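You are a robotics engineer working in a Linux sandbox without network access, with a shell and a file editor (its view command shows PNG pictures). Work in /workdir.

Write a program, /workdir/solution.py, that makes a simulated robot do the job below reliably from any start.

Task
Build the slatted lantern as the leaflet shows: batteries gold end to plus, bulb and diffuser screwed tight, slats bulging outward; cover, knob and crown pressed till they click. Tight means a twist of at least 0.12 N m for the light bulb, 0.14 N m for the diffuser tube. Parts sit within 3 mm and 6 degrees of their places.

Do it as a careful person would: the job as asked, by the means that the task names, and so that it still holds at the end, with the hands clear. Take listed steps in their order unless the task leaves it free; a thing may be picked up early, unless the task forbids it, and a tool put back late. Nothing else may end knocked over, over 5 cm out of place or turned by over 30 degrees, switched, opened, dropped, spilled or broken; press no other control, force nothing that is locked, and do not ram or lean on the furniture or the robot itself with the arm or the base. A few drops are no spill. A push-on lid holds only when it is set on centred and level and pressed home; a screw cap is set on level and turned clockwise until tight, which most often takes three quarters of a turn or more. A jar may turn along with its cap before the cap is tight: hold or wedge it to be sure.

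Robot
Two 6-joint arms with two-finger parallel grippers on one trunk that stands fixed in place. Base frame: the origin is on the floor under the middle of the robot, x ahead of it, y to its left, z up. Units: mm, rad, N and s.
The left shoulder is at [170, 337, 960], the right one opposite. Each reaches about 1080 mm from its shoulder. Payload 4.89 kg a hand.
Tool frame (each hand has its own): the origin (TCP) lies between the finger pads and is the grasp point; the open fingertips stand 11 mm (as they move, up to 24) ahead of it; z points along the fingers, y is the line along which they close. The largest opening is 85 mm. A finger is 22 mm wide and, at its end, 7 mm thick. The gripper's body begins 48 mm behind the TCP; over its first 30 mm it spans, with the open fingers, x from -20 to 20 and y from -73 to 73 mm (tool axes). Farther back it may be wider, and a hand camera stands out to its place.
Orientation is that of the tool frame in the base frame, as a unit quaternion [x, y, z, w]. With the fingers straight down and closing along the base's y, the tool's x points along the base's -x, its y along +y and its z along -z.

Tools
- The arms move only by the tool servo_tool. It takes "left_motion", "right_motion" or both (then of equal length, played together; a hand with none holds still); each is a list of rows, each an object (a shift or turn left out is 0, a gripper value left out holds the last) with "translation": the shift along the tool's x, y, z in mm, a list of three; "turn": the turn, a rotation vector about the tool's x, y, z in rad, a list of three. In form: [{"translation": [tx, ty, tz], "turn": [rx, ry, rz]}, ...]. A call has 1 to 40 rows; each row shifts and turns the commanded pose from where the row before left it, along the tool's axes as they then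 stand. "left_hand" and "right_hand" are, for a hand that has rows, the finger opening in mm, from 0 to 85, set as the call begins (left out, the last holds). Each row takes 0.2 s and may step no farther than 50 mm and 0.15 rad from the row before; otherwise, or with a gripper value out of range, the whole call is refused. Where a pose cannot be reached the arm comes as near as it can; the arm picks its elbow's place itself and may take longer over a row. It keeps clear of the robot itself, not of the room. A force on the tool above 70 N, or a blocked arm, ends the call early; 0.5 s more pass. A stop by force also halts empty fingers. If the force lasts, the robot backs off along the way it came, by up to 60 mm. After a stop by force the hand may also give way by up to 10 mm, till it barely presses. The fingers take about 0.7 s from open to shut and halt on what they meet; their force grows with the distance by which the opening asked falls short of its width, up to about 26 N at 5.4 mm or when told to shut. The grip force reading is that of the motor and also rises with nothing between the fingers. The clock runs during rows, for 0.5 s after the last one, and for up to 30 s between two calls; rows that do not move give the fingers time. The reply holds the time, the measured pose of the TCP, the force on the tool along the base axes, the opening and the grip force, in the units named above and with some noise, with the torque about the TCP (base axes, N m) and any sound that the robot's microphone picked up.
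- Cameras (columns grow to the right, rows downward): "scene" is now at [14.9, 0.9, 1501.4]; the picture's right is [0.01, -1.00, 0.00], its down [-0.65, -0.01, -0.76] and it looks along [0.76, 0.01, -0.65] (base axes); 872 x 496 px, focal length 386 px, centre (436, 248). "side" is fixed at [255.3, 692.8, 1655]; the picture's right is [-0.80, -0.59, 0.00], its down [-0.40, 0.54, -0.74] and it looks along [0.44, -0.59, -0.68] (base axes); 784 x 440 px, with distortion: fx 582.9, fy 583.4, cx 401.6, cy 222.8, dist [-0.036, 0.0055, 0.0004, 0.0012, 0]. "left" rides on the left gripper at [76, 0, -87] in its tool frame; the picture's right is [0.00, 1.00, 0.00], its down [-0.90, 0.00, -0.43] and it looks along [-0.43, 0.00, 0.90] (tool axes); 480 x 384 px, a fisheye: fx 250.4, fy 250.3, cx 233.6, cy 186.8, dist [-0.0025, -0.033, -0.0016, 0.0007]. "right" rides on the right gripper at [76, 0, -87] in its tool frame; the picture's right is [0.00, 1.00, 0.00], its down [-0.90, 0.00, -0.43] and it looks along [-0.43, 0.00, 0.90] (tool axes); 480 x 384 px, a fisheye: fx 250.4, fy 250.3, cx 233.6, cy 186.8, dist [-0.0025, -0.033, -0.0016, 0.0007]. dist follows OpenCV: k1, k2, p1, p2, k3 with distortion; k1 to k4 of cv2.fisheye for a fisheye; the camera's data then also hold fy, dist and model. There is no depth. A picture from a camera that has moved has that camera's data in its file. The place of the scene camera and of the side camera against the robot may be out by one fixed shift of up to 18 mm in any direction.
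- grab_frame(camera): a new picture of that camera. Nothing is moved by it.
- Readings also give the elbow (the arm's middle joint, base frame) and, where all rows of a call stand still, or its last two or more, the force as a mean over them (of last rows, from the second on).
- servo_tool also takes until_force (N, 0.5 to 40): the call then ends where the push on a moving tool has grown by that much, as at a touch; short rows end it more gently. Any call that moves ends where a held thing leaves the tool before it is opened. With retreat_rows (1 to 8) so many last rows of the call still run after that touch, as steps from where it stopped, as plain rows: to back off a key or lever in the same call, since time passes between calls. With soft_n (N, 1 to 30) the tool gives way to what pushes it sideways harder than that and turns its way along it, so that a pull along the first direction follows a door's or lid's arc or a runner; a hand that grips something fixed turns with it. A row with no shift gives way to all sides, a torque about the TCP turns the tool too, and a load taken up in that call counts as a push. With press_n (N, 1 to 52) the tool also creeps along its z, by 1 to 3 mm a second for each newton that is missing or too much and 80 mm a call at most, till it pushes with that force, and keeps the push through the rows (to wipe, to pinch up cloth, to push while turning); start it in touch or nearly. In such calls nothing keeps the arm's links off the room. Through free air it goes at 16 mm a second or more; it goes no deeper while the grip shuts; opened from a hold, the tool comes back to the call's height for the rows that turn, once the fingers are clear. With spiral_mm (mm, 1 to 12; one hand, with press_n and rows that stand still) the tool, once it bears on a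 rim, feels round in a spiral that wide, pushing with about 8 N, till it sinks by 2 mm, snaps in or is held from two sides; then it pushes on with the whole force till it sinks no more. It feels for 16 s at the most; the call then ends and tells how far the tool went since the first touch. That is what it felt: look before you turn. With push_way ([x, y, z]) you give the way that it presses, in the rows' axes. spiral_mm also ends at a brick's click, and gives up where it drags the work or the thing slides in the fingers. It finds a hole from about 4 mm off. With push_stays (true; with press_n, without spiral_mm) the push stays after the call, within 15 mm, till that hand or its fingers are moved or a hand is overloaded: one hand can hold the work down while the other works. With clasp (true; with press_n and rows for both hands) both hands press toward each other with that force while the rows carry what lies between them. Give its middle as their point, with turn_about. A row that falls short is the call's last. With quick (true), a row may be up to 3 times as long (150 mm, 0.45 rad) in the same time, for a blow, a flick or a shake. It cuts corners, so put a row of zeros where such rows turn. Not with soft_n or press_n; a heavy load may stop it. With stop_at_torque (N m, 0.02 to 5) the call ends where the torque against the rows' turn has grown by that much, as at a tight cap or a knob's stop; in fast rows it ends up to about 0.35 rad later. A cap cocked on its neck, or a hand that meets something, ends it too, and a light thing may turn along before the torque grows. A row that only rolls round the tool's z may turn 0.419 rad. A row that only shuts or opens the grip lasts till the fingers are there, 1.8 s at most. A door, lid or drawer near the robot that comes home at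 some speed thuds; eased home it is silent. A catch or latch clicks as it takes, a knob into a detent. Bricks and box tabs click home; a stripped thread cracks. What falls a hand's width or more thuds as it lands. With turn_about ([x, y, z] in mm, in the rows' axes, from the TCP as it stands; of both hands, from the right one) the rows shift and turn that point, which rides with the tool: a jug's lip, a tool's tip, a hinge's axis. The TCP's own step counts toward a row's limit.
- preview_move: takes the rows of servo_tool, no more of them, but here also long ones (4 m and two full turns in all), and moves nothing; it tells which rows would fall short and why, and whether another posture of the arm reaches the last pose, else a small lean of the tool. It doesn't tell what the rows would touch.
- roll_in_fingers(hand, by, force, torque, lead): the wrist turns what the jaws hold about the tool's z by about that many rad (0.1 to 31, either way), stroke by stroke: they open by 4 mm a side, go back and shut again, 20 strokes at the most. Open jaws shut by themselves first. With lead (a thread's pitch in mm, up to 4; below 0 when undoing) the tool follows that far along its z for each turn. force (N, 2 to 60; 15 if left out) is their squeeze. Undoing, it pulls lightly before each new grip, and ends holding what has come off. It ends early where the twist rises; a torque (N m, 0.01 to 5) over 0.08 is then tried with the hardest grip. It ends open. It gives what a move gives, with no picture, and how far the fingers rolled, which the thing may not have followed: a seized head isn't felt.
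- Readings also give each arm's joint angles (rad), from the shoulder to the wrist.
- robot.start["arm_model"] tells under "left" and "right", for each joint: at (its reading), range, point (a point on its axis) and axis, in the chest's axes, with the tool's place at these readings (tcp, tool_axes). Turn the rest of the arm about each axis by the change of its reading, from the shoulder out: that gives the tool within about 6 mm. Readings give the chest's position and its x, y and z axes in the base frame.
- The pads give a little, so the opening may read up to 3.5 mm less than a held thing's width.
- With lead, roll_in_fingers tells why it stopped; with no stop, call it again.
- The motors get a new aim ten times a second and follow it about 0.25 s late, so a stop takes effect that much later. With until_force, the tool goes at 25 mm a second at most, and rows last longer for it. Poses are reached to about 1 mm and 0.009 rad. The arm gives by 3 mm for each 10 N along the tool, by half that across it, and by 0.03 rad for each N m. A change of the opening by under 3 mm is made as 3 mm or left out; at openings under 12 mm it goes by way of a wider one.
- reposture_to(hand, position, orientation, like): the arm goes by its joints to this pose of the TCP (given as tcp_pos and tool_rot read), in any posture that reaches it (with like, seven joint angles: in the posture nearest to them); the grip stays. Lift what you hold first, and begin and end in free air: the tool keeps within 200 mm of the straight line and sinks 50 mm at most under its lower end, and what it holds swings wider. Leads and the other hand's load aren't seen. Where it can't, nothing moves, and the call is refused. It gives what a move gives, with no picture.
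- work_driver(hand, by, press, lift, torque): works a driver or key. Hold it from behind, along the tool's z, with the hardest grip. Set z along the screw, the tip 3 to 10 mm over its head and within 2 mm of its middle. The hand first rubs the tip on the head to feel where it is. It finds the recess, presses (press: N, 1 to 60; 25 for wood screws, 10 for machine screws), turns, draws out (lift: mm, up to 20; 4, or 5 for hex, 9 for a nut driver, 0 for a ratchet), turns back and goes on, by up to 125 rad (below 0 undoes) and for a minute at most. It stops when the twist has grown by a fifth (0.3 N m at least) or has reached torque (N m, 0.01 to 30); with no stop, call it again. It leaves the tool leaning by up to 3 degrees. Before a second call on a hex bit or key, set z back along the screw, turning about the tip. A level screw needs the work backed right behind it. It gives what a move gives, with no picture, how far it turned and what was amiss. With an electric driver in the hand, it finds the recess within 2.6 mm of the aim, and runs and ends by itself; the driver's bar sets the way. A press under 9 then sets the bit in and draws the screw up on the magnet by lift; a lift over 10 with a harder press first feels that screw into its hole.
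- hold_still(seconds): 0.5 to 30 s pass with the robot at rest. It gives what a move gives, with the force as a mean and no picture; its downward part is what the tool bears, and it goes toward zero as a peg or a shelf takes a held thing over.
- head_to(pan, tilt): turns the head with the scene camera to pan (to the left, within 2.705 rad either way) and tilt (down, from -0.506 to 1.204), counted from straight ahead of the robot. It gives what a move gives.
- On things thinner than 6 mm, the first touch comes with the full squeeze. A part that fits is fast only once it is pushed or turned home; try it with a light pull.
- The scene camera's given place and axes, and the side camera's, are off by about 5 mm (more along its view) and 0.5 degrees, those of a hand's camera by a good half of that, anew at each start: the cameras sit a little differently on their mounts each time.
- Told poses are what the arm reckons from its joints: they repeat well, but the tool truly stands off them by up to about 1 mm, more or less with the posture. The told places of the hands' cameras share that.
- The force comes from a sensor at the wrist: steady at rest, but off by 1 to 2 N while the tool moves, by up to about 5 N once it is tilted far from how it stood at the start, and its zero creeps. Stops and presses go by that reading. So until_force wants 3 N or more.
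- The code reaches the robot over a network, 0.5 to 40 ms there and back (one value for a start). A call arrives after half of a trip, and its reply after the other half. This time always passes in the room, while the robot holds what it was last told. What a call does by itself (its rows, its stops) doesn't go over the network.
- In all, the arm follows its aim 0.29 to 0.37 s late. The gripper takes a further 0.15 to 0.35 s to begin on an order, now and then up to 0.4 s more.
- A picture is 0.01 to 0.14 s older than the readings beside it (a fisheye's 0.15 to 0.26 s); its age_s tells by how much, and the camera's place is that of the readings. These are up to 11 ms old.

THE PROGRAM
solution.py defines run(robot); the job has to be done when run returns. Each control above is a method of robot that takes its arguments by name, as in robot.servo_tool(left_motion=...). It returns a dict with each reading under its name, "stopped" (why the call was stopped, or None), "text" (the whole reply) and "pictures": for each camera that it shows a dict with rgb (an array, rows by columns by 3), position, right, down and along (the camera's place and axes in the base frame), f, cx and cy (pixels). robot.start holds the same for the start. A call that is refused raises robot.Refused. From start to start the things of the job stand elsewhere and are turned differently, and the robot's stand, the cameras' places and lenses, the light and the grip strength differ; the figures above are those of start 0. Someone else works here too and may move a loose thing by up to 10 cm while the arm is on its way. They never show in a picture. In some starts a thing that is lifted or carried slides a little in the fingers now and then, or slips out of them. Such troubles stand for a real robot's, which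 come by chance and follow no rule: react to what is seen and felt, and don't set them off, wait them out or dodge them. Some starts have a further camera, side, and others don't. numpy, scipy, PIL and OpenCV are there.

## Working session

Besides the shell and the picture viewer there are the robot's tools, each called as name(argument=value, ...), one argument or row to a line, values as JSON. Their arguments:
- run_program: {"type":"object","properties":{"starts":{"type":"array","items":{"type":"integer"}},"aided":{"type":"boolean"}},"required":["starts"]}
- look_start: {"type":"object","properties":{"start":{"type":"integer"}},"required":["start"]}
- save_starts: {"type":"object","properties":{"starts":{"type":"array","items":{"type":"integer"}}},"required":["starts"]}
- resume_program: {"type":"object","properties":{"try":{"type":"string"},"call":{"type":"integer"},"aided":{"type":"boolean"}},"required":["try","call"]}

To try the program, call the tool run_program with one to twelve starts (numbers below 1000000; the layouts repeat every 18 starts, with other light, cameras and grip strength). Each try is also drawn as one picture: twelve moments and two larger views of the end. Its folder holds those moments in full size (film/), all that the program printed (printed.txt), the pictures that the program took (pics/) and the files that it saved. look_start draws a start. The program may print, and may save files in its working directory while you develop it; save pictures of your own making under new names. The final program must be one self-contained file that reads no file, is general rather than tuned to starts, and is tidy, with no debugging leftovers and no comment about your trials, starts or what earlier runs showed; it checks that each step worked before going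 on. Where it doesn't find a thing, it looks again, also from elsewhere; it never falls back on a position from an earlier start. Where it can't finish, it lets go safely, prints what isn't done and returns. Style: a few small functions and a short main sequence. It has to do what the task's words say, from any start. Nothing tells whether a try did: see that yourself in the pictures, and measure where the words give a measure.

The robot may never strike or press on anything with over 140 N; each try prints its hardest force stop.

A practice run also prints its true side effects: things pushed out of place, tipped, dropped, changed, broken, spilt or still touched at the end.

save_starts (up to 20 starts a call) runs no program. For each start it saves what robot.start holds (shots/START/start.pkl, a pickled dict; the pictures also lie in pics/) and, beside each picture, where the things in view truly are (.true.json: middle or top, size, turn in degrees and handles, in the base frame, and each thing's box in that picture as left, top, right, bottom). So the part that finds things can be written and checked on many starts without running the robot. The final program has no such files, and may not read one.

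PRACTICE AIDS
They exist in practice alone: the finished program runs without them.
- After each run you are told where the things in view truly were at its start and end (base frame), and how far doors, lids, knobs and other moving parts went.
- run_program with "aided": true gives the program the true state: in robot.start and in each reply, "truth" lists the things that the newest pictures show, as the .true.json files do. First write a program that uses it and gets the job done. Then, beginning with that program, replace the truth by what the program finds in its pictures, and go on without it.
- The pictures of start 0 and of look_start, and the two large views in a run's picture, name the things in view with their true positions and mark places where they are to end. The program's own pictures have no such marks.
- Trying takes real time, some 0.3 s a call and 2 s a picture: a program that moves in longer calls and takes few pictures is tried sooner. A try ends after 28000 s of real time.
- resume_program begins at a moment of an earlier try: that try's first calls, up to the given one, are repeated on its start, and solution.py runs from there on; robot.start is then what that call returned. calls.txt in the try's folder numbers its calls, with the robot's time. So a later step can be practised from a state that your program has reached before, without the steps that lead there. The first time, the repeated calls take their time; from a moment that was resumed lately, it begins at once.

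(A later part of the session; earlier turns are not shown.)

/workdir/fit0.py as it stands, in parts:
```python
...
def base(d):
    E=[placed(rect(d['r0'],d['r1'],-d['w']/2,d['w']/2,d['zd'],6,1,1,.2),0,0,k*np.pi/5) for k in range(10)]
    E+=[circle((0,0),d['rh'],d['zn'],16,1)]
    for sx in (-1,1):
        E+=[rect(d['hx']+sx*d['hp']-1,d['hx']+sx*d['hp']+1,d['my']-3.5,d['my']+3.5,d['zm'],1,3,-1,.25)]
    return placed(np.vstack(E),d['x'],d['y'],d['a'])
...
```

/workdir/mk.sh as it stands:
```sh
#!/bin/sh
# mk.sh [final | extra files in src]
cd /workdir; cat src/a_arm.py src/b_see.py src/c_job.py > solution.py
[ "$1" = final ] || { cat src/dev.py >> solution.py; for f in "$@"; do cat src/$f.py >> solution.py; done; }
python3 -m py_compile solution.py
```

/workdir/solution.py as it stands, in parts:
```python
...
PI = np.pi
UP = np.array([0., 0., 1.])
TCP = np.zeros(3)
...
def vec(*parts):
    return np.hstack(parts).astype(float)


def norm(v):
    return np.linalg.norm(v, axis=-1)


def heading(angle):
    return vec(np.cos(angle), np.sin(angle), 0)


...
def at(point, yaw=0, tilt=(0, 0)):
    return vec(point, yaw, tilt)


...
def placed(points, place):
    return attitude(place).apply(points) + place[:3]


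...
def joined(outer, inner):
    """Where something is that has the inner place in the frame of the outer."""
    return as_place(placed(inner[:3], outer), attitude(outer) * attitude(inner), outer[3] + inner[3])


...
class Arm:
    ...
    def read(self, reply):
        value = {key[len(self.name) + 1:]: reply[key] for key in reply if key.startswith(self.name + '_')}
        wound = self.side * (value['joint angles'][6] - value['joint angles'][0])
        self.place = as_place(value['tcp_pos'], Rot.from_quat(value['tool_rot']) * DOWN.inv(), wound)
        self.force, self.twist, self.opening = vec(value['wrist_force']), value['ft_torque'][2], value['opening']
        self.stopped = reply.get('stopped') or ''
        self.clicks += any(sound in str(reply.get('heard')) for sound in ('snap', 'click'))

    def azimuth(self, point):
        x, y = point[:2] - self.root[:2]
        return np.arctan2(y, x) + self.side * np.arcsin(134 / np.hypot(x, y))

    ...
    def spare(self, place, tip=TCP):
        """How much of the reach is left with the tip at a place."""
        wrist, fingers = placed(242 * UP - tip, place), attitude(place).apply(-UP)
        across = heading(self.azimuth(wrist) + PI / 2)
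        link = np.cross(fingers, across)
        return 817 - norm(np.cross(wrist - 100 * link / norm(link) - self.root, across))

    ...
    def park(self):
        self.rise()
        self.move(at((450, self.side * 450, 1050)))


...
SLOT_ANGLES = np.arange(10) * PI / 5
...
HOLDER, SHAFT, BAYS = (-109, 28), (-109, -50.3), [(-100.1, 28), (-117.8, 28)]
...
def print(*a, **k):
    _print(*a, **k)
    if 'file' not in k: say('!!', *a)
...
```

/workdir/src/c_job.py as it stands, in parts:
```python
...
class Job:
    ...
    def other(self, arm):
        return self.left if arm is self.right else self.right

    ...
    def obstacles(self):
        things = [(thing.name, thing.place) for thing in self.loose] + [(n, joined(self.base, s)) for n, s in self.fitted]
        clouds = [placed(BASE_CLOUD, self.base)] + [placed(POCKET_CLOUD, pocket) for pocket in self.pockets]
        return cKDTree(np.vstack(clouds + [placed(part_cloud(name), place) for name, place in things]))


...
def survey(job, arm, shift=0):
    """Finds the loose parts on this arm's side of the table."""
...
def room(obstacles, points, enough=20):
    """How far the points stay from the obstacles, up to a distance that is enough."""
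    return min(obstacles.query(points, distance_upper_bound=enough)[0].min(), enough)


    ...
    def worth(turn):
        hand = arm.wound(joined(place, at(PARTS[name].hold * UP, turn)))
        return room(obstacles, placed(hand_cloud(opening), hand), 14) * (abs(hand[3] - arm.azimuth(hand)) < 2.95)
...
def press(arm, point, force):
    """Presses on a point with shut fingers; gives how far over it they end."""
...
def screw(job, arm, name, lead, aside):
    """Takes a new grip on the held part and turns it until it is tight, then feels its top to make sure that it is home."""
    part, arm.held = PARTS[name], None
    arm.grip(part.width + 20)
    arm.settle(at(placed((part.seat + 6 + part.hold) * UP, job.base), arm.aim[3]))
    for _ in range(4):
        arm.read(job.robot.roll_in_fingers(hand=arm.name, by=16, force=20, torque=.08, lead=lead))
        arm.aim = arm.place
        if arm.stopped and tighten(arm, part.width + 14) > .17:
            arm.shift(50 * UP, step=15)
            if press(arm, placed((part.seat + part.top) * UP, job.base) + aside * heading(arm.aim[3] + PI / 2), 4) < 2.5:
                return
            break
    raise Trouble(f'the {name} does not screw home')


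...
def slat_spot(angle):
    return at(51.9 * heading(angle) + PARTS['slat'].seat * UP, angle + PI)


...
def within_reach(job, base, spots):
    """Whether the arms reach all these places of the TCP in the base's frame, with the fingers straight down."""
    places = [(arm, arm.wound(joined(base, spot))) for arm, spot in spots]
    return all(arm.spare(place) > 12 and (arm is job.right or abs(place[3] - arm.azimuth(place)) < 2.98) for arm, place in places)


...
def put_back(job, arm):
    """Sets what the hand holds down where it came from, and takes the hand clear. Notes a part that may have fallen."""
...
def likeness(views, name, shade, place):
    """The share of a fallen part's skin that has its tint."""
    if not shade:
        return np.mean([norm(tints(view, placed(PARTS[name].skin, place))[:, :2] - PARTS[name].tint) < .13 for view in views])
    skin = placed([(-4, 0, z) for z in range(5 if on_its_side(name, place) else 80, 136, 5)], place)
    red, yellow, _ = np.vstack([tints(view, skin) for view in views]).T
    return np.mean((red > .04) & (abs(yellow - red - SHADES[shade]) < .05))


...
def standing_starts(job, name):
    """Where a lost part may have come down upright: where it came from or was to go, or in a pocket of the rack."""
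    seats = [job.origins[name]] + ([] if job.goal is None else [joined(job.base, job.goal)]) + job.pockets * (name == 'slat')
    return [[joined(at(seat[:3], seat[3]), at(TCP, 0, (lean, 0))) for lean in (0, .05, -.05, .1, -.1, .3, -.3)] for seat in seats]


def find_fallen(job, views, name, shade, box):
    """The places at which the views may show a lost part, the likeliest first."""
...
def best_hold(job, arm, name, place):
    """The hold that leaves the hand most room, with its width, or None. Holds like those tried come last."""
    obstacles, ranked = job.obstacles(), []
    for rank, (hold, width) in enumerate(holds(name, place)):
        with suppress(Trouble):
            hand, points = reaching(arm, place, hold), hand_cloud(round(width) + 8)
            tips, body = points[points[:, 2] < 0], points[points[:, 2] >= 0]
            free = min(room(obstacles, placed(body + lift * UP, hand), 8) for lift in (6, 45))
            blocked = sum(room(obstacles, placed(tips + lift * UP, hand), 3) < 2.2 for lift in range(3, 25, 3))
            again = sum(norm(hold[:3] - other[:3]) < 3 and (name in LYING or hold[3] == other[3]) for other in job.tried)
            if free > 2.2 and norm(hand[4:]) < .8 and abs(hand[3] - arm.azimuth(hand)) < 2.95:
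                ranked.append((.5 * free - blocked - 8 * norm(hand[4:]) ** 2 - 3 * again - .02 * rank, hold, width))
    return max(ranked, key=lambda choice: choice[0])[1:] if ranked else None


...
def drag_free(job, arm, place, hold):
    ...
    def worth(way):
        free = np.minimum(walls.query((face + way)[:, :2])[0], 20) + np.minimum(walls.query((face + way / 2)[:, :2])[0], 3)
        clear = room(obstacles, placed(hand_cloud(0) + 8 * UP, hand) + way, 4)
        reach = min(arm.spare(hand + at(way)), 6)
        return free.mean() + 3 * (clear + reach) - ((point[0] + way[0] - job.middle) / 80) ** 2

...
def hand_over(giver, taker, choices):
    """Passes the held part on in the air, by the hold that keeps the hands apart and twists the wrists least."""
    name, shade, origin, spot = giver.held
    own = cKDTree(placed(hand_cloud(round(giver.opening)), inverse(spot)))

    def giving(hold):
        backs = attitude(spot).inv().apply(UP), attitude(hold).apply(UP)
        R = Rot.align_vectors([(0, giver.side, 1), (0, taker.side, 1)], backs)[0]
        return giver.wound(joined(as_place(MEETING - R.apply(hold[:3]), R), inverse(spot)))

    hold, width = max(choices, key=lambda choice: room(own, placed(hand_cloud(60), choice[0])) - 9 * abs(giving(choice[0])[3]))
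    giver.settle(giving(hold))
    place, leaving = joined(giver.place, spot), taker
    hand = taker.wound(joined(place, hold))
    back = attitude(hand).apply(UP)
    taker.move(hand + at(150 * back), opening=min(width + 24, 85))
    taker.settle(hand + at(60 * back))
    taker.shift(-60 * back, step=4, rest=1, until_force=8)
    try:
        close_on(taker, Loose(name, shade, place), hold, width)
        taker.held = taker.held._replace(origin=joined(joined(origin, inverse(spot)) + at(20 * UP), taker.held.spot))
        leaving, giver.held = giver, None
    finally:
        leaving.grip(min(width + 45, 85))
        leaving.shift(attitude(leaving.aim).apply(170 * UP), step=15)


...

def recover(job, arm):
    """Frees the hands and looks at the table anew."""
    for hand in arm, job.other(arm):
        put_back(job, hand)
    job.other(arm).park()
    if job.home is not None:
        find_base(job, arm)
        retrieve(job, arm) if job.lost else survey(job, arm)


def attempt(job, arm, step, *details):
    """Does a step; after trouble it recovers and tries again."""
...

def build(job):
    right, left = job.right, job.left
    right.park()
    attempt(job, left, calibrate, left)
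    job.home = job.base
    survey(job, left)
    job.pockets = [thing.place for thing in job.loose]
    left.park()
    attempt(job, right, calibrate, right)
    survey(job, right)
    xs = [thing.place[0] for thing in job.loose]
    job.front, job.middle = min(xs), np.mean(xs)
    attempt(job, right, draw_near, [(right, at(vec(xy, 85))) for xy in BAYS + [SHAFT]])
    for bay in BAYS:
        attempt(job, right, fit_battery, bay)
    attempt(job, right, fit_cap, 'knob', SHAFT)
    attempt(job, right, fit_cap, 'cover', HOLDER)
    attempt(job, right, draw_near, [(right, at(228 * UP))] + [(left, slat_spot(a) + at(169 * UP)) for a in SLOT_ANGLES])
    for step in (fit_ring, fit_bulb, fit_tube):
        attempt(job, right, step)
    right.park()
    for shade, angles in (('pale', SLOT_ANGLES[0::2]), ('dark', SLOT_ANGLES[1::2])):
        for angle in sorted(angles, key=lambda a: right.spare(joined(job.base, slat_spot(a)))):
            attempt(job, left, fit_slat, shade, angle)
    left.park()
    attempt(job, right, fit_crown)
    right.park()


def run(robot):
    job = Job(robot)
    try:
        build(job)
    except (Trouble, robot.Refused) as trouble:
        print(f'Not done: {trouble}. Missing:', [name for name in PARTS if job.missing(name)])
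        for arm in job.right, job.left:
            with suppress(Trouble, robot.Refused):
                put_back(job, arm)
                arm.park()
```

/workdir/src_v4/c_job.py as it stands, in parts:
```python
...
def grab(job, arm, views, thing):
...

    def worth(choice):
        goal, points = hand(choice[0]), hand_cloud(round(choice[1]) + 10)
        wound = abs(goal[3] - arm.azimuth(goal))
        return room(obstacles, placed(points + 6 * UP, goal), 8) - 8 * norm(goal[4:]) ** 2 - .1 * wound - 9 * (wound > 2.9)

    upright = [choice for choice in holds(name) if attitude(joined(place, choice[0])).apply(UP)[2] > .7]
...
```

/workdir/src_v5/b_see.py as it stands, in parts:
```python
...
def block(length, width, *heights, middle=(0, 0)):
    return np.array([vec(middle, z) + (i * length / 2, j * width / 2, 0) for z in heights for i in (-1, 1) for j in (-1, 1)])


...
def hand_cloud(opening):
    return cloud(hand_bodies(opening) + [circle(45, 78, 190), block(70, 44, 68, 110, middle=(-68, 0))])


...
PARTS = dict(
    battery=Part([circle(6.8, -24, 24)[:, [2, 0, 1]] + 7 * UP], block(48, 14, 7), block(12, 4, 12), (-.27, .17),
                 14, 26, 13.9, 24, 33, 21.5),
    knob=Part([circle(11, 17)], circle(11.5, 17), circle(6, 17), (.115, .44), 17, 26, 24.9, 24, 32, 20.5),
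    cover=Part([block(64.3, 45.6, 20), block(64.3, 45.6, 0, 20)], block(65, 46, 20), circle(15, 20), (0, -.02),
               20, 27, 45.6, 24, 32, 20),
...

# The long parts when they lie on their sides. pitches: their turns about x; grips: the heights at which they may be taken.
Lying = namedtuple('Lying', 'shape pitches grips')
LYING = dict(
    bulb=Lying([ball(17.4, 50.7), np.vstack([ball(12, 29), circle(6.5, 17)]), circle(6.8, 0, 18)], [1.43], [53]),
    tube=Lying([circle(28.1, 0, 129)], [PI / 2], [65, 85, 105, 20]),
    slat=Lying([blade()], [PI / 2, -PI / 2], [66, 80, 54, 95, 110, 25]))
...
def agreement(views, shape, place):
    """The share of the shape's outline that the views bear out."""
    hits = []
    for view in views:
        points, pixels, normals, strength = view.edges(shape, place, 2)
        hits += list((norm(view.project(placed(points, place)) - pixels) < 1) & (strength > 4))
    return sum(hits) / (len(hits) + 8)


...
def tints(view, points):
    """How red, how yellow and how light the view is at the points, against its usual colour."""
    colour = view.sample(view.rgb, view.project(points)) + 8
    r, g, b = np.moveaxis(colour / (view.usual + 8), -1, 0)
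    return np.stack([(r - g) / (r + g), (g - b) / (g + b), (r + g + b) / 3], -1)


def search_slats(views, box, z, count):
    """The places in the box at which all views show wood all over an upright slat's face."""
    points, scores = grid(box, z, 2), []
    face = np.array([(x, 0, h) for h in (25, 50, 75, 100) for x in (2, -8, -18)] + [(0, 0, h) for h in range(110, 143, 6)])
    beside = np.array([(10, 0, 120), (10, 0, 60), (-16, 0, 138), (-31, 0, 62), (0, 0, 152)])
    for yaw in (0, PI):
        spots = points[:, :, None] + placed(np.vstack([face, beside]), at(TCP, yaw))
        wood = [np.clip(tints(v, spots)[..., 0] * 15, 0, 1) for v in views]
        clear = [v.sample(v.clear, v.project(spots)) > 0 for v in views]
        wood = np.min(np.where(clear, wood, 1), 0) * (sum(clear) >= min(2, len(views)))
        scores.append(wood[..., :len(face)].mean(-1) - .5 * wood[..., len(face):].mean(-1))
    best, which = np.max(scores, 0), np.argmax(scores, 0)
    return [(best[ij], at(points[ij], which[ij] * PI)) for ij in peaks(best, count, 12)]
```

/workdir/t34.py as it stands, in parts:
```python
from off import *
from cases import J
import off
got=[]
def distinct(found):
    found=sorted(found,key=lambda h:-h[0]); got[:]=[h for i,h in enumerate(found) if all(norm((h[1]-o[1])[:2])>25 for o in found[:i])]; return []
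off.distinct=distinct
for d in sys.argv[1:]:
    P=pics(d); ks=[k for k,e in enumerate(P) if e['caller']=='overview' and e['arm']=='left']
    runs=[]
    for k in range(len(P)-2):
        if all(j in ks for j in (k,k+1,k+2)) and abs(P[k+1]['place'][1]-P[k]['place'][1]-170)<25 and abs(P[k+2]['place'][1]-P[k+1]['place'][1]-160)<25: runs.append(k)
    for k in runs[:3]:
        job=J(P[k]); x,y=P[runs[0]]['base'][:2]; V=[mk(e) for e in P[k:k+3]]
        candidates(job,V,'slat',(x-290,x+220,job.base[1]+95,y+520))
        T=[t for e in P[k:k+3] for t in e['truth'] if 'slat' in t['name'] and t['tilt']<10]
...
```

View /workdir/v.png

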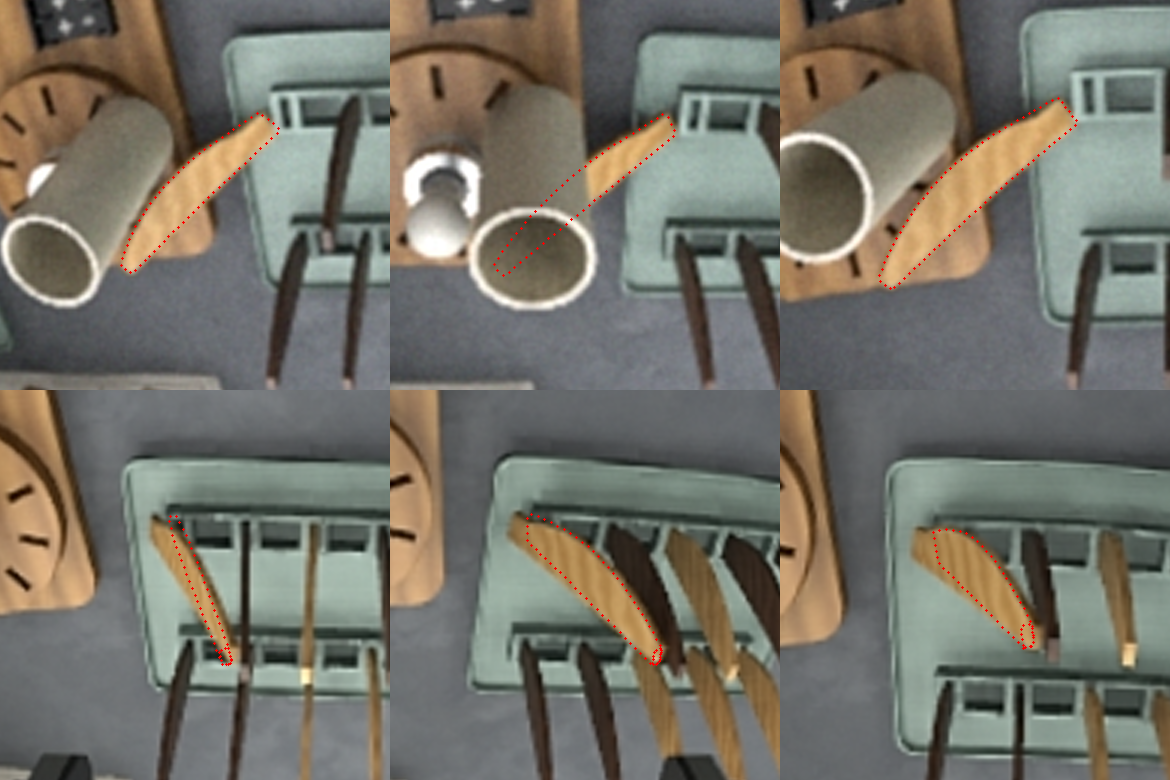

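```bash
cd /workdir && python3 - <<'E'
p='src/c_job.py'; s=open(p).read()
def rep(a,b):
    global s
    assert s.count(a)==1,a
    s=s.replace(a,b)
rep('''def recover(job, arm):
    """Frees the hands and looks at the table anew."""
    for hand in arm, job.other(arm):
        put_back(job, hand)
    job.other(arm).park()
    if job.home''','''def free_hands(job, arm):
    for hand in arm, job.other(arm):
        put_back(job, hand)
    job.other(arm).park()


def recover(job, arm):
    """Frees the hands and looks at the table anew."""
    free_hands(job, arm)
    if job.home''')
old=s[s.index("def build(job):"):s.index("def run(robot):")]
new='''def look_over(job):
    """Finds the base and the parts with each hand's camera."""
    job.right.park()
    attempt(job, job.left, calibrate, job.left)
    job.home = job.base
    survey(job, job.left)
    job.pockets = [thing.place for thing in job.loose]
    job.left.park()
    attempt(job, job.right, calibrate, job.right)
    survey(job, job.right)
    xs = [thing.place[0] for thing in job.loose] or [job.base[0]]
    job.front, job.middle = min(xs), np.mean(xs)


def fit_slats(job):
    """Pale before dark. A slat that cannot be had waits until the others, which may be in its way, are in."""
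    slots = [(shade, angle) for shade, angles in (('pale', SLOT_ANGLES[0::2]), ('dark', SLOT_ANGLES[1::2]))
             for angle in sorted(angles, key=lambda a: job.right.spare(joined(job.base, slat_spot(a))))]
    waiting = []
    for slot in slots:
        try:
            attempt(job, job.left, fit_slat, *slot)
        except Trouble:
            free_hands(job, job.left)
            job.lost = None
            waiting.append(slot)
            if len(waiting) > 2:
                raise
    for slot in waiting:
        attempt(job, job.left, fit_slat, *slot)


def build(job):
    right, left = job.right, job.left
    look_over(job)
    attempt(job, right, draw_near, [(right, at(vec(xy, 85))) for xy in BAYS + [SHAFT]])
    for bay in BAYS:
        attempt(job, right, fit_battery, bay)
    attempt(job, right, fit_cap, 'knob', SHAFT)
    attempt(job, right, fit_cap, 'cover', HOLDER)
    slat_grips = [(left, slat_spot(a) + at(169 * UP)) for a in SLOT_ANGLES]
    attempt(job, right, draw_near, [(right, at(228 * UP))] + slat_grips)
    for step in (fit_ring, fit_bulb, fit_tube):
        attempt(job, right, step)
    right.park()
    fit_slats(job)
    left.park()
    attempt(job, right, fit_crown)
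    right.park()


'''
s=s.replace(old,new)
open(p,'w').write(s)
E
./mk.sh final; awk 'length>120{print FILENAME": "FNR": "length}' solution.py; python3 -m pyflakes solution.py 2>&1 | head
```

```text
solution.py: 210: 125
solution.py: 275: 123
solution.py: 472: 123
solution.py: 505: 122
solution.py: 867: 124
solution.py: 876: 121
solution.py: 978: 130
solution.py: 1060: 126
solution.py: 1085: 125
solution.py: 1086: 130
solution.py: 1138: 121
solution.py: 1166: 123
solution.py: 1221: 127
python3.13: No module named pyflakes
```

```bash
cd /workdir && python3 - <<'E'
def edit(p,pairs):
    s=open(p).read()
    for a,b in pairs:
        assert s.count(a)==1,a
        s=s.replace(a,b)
    open(p,'w').write(s)
edit('src/b_see.py',[
("    return np.array([vec(middle, z) + (i * length / 2, j * width / 2, 0) for z in heights for i in (-1, 1) for j in (-1, 1)])",
 "    corners = [(i * length / 2, j * width / 2, 0) for i in (-1, 1) for j in (-1, 1)]\n    return np.array([vec(middle, z) + corner for z in heights for corner in corners])"),
("# The long parts when they lie on their sides. pitches: their turns about x; grips: the heights at which they may be taken.",
 "# The long parts lying on their sides. pitches: their turns about x; grips: the heights at which they may be taken."),
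("    face = np.array([(x, 0, h) for h in (25, 50, 75, 100) for x in (2, -8, -18)] + [(0, 0, h) for h in range(110, 143, 6)])",
 "    face = [(x, 0, h) for h in (25, 50, 75, 100) for x in (2, -8, -18)] + [(0, 0, h) for h in range(110, 143, 6)]"),
("    beside = np.array([(10, 0, 120), (10, 0, 60), (-16, 0, 138), (-31, 0, 62), (0, 0, 152)])","    beside = [(10, 0, 120), (10, 0, 60), (-16, 0, 138), (-31, 0, 62), (0, 0, 152)]"),
("placed(np.vstack([face, beside]), at(TCP, yaw))","placed(face + beside, at(TCP, yaw))"),
])
edit('src/c_job.py',[
("        things = [(thing.name, thing.place) for thing in self.loose] + [(n, joined(self.base, s)) for n, s in self.fitted]\n",
 "        things = [(thing.name, thing.place) for thing in self.loose]\n        things += [(name, joined(self.base, spot)) for name, spot in self.fitted]\n"),
('"""Takes a new grip on the held part and turns it until it is tight, then feels its top to make sure that it is home."""',
 '"""Takes a new grip on the held part and turns it until it is tight, then feels by its top that it is home."""'),
("""            if press(arm, placed((part.seat + part.top) * UP, job.base) + aside * heading(arm.aim[3] + PI / 2), 4) < 2.5:
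""","""            top = placed((part.seat + part.top) * UP, job.base)
            if press(arm, top + aside * heading(arm.aim[3] + PI / 2), 4) < 2.5:
"""),
("    return all(arm.spare(place) > 12 and (arm is job.right or abs(place[3] - arm.azimuth(place)) < 2.98) for arm, place in places)",
 "    return all(arm.spare(place) > 12 and (arm is job.right or abs(place[3] - arm.azimuth(place)) < 2.98)\n               for arm, place in places)"),
("        return np.mean([norm(tints(view, placed(PARTS[name].skin, place))[:, :2] - PARTS[name].tint) < .13 for view in views])",
 "        skin = placed(PARTS[name].skin, place)\n        return np.mean([norm(tints(view, skin)[:, :2] - PARTS[name].tint) < .13 for view in views])"),
("""    seats = [job.origins[name]] + ([] if job.goal is None else [joined(job.base, job.goal)]) + job.pockets * (name == 'slat')
    return [[joined(at(seat[:3], seat[3]), at(TCP, 0, (lean, 0))) for lean in (0, .05, -.05, .1, -.1, .3, -.3)] for seat in seats]
""","""    seats = [job.origins[name]] + ([] if job.goal is None else [joined(job.base, job.goal)])
    seats += job.pockets * (name == 'slat')
    leans = [at(TCP, 0, (lean, 0)) for lean in (0, .05, -.05, .1, -.1, .3, -.3)]
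    return [[joined(at(seat[:3], seat[3]), lean) for lean in leans] for seat in seats]
"""),
("            again = sum(norm(hold[:3] - other[:3]) < 3 and (name in LYING or hold[3] == other[3]) for other in job.tried)",
 "            again = sum(norm(hold[:3] - old[:3]) < 3 and (name in LYING or hold[3] == old[3]) for old in job.tried)"),
("""        free = np.minimum(walls.query((face + way)[:, :2])[0], 20) + np.minimum(walls.query((face + way / 2)[:, :2])[0], 3)
""","""        end, midway = (walls.query((face + share * way)[:, :2])[0] for share in (1, .5))
        free = np.minimum(end, 20) + np.minimum(midway, 3)
"""),
("""    hold, width = max(choices, key=lambda choice: room(own, placed(hand_cloud(60), choice[0])) - 9 * abs(giving(choice[0])[3]))
""","""    def worth(choice):
        return room(own, placed(hand_cloud(60), choice[0])) - 9 * abs(giving(choice[0])[3])

    hold, width = max(choices, key=worth)
"""),
])
E
./mk.sh final; awk 'length>120{print FILENAME": "FNR": "length}' solution.py
python3 - <<'E'
import ast,collections,re
src=open('/workdir/solution.py').read(); t=ast.parse(src)
names=collections.Counter(re.findall(r'[A-Za-z_]\w*',src))
for n in ast.walk(t):
    if isinstance(n,(ast.FunctionDef,ast.ClassDef)) and names[n.name]<2: print('unused def',n.name)
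    if isinstance(n,ast.FunctionDef):
        st={x.id for x in ast.walk(n) if isinstance(x,ast.Name) and isinstance(x.ctx,ast.Store)}|{a.arg for a in n.args.args}
        ld={x.id for x in ast.walk(n) if isinstance(x,ast.Name) and isinstance(x.ctx,ast.Load)}
        if st-ld-{'_','self'}: print(n.name,st-ld-{'_','self'})
for n in t.body:
    if isinstance(n,ast.Assign):
        for x in ast.walk(n.targets[0]):
            if isinstance(x,ast.Name) and names[x.id]<2: print('unused',x.id)
    if isinstance(n,(ast.Import,ast.ImportFrom)):
        for a in n.names:
            if names[a.asname or a.name]<2: print('import',a.name)
print(len(src.splitlines()),'lines')
E
python3 t19.py 0 7 8 5 25 2>&1 | tail -22; python3 t19.py drag 5 | tail -4; python3 t34.py 023_start39
```

```text
agreement {'normals'}
1386 lines
0 battery
   close right [20.  0. 26.] 14 hand [760.1   32.51 787.63   1.77  -0.04  -0.01]
  -> None [ 800. -300.  965.    0.    0.    0.] 191 0 5
7 knob
   close right [ 0.  0. 26.] 25 hand [ 663.38 -165.19  765.49   -0.      0.06   -0.19]
  -> None [ 780. -300.  965.   -0.    0.   -0.] 156 0 4
8 cover
   close right [ 0.  0. 27.] 65 hand [931.73 -72.03 783.84  -1.42   0.47  -0.67]
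  -> None [ 780.  -300.   965.    -1.6    0.    -0. ] 203 0 13
5 slat
   close left [-9. 10. 25.] 28 hand [885.44 194.52 770.5    1.81   0.08   0.18]
   close right [10.  0. 70.] 5 hand [ 640.      0.   1070.      0.01    0.79    0.  ]
   close left [  0.   0. 129.] 5 hand [ 640.      0.   1070.     -1.57   -0.79    0.  ]
  -> [  -0.    0. -129.    0.    0.    0.] [ 640.   -0. 1070.   -0.    0.   -0.] 205 72 15
25 bulb
   close right [-0. 10. 53.] 35 hand [ 854.69 -108.83  768.95    0.61    0.12   -0.12]
   close left [10. -0.  7.] 14 hand [ 640.      0.   1070.      0.     -0.79    0.  ]
   close right [ 0.  0. 48.] 34 hand [ 640.      0.   1070.     -1.57    0.79    0.  ]
  -> [  0.     0.   -48.    -3.14   0.    -0.  ] [ 640.    0. 1070.    0.    0.    0.] 183 71 17
    {'until_force': 4} [888.02 193.32 780.52]
    {'press_n': 5} [888.02 217.32 780.52]
  !! met
  -> None [888.  217.3 810.5   1.8   0.1   0.2] 63 0 16
023_start39 7 true 10 [0.7  0.69 0.64] false []
023_start39 38 true 9 [0.65 0.64 0.44] false []
023_start39 45 true 9 [0.69 0.63 0.42] false []
```

```bash
cd /workdir && sed -i 's/        points, pixels, normals, strength = view.edges(shape, place, 2)/        points, pixels, _, strength = view.edges(shape, place, 2)/' src/b_see.py && ./mk.sh final && cp -r src src_v6 && cp solution.py final_v6.py && md5sum solution.py && grep -c "open(\|pickle\|truth" solution.py
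```

```text
6cbfb1e168e6dc7cf20cbc836f1efb70  solution.py
0
```

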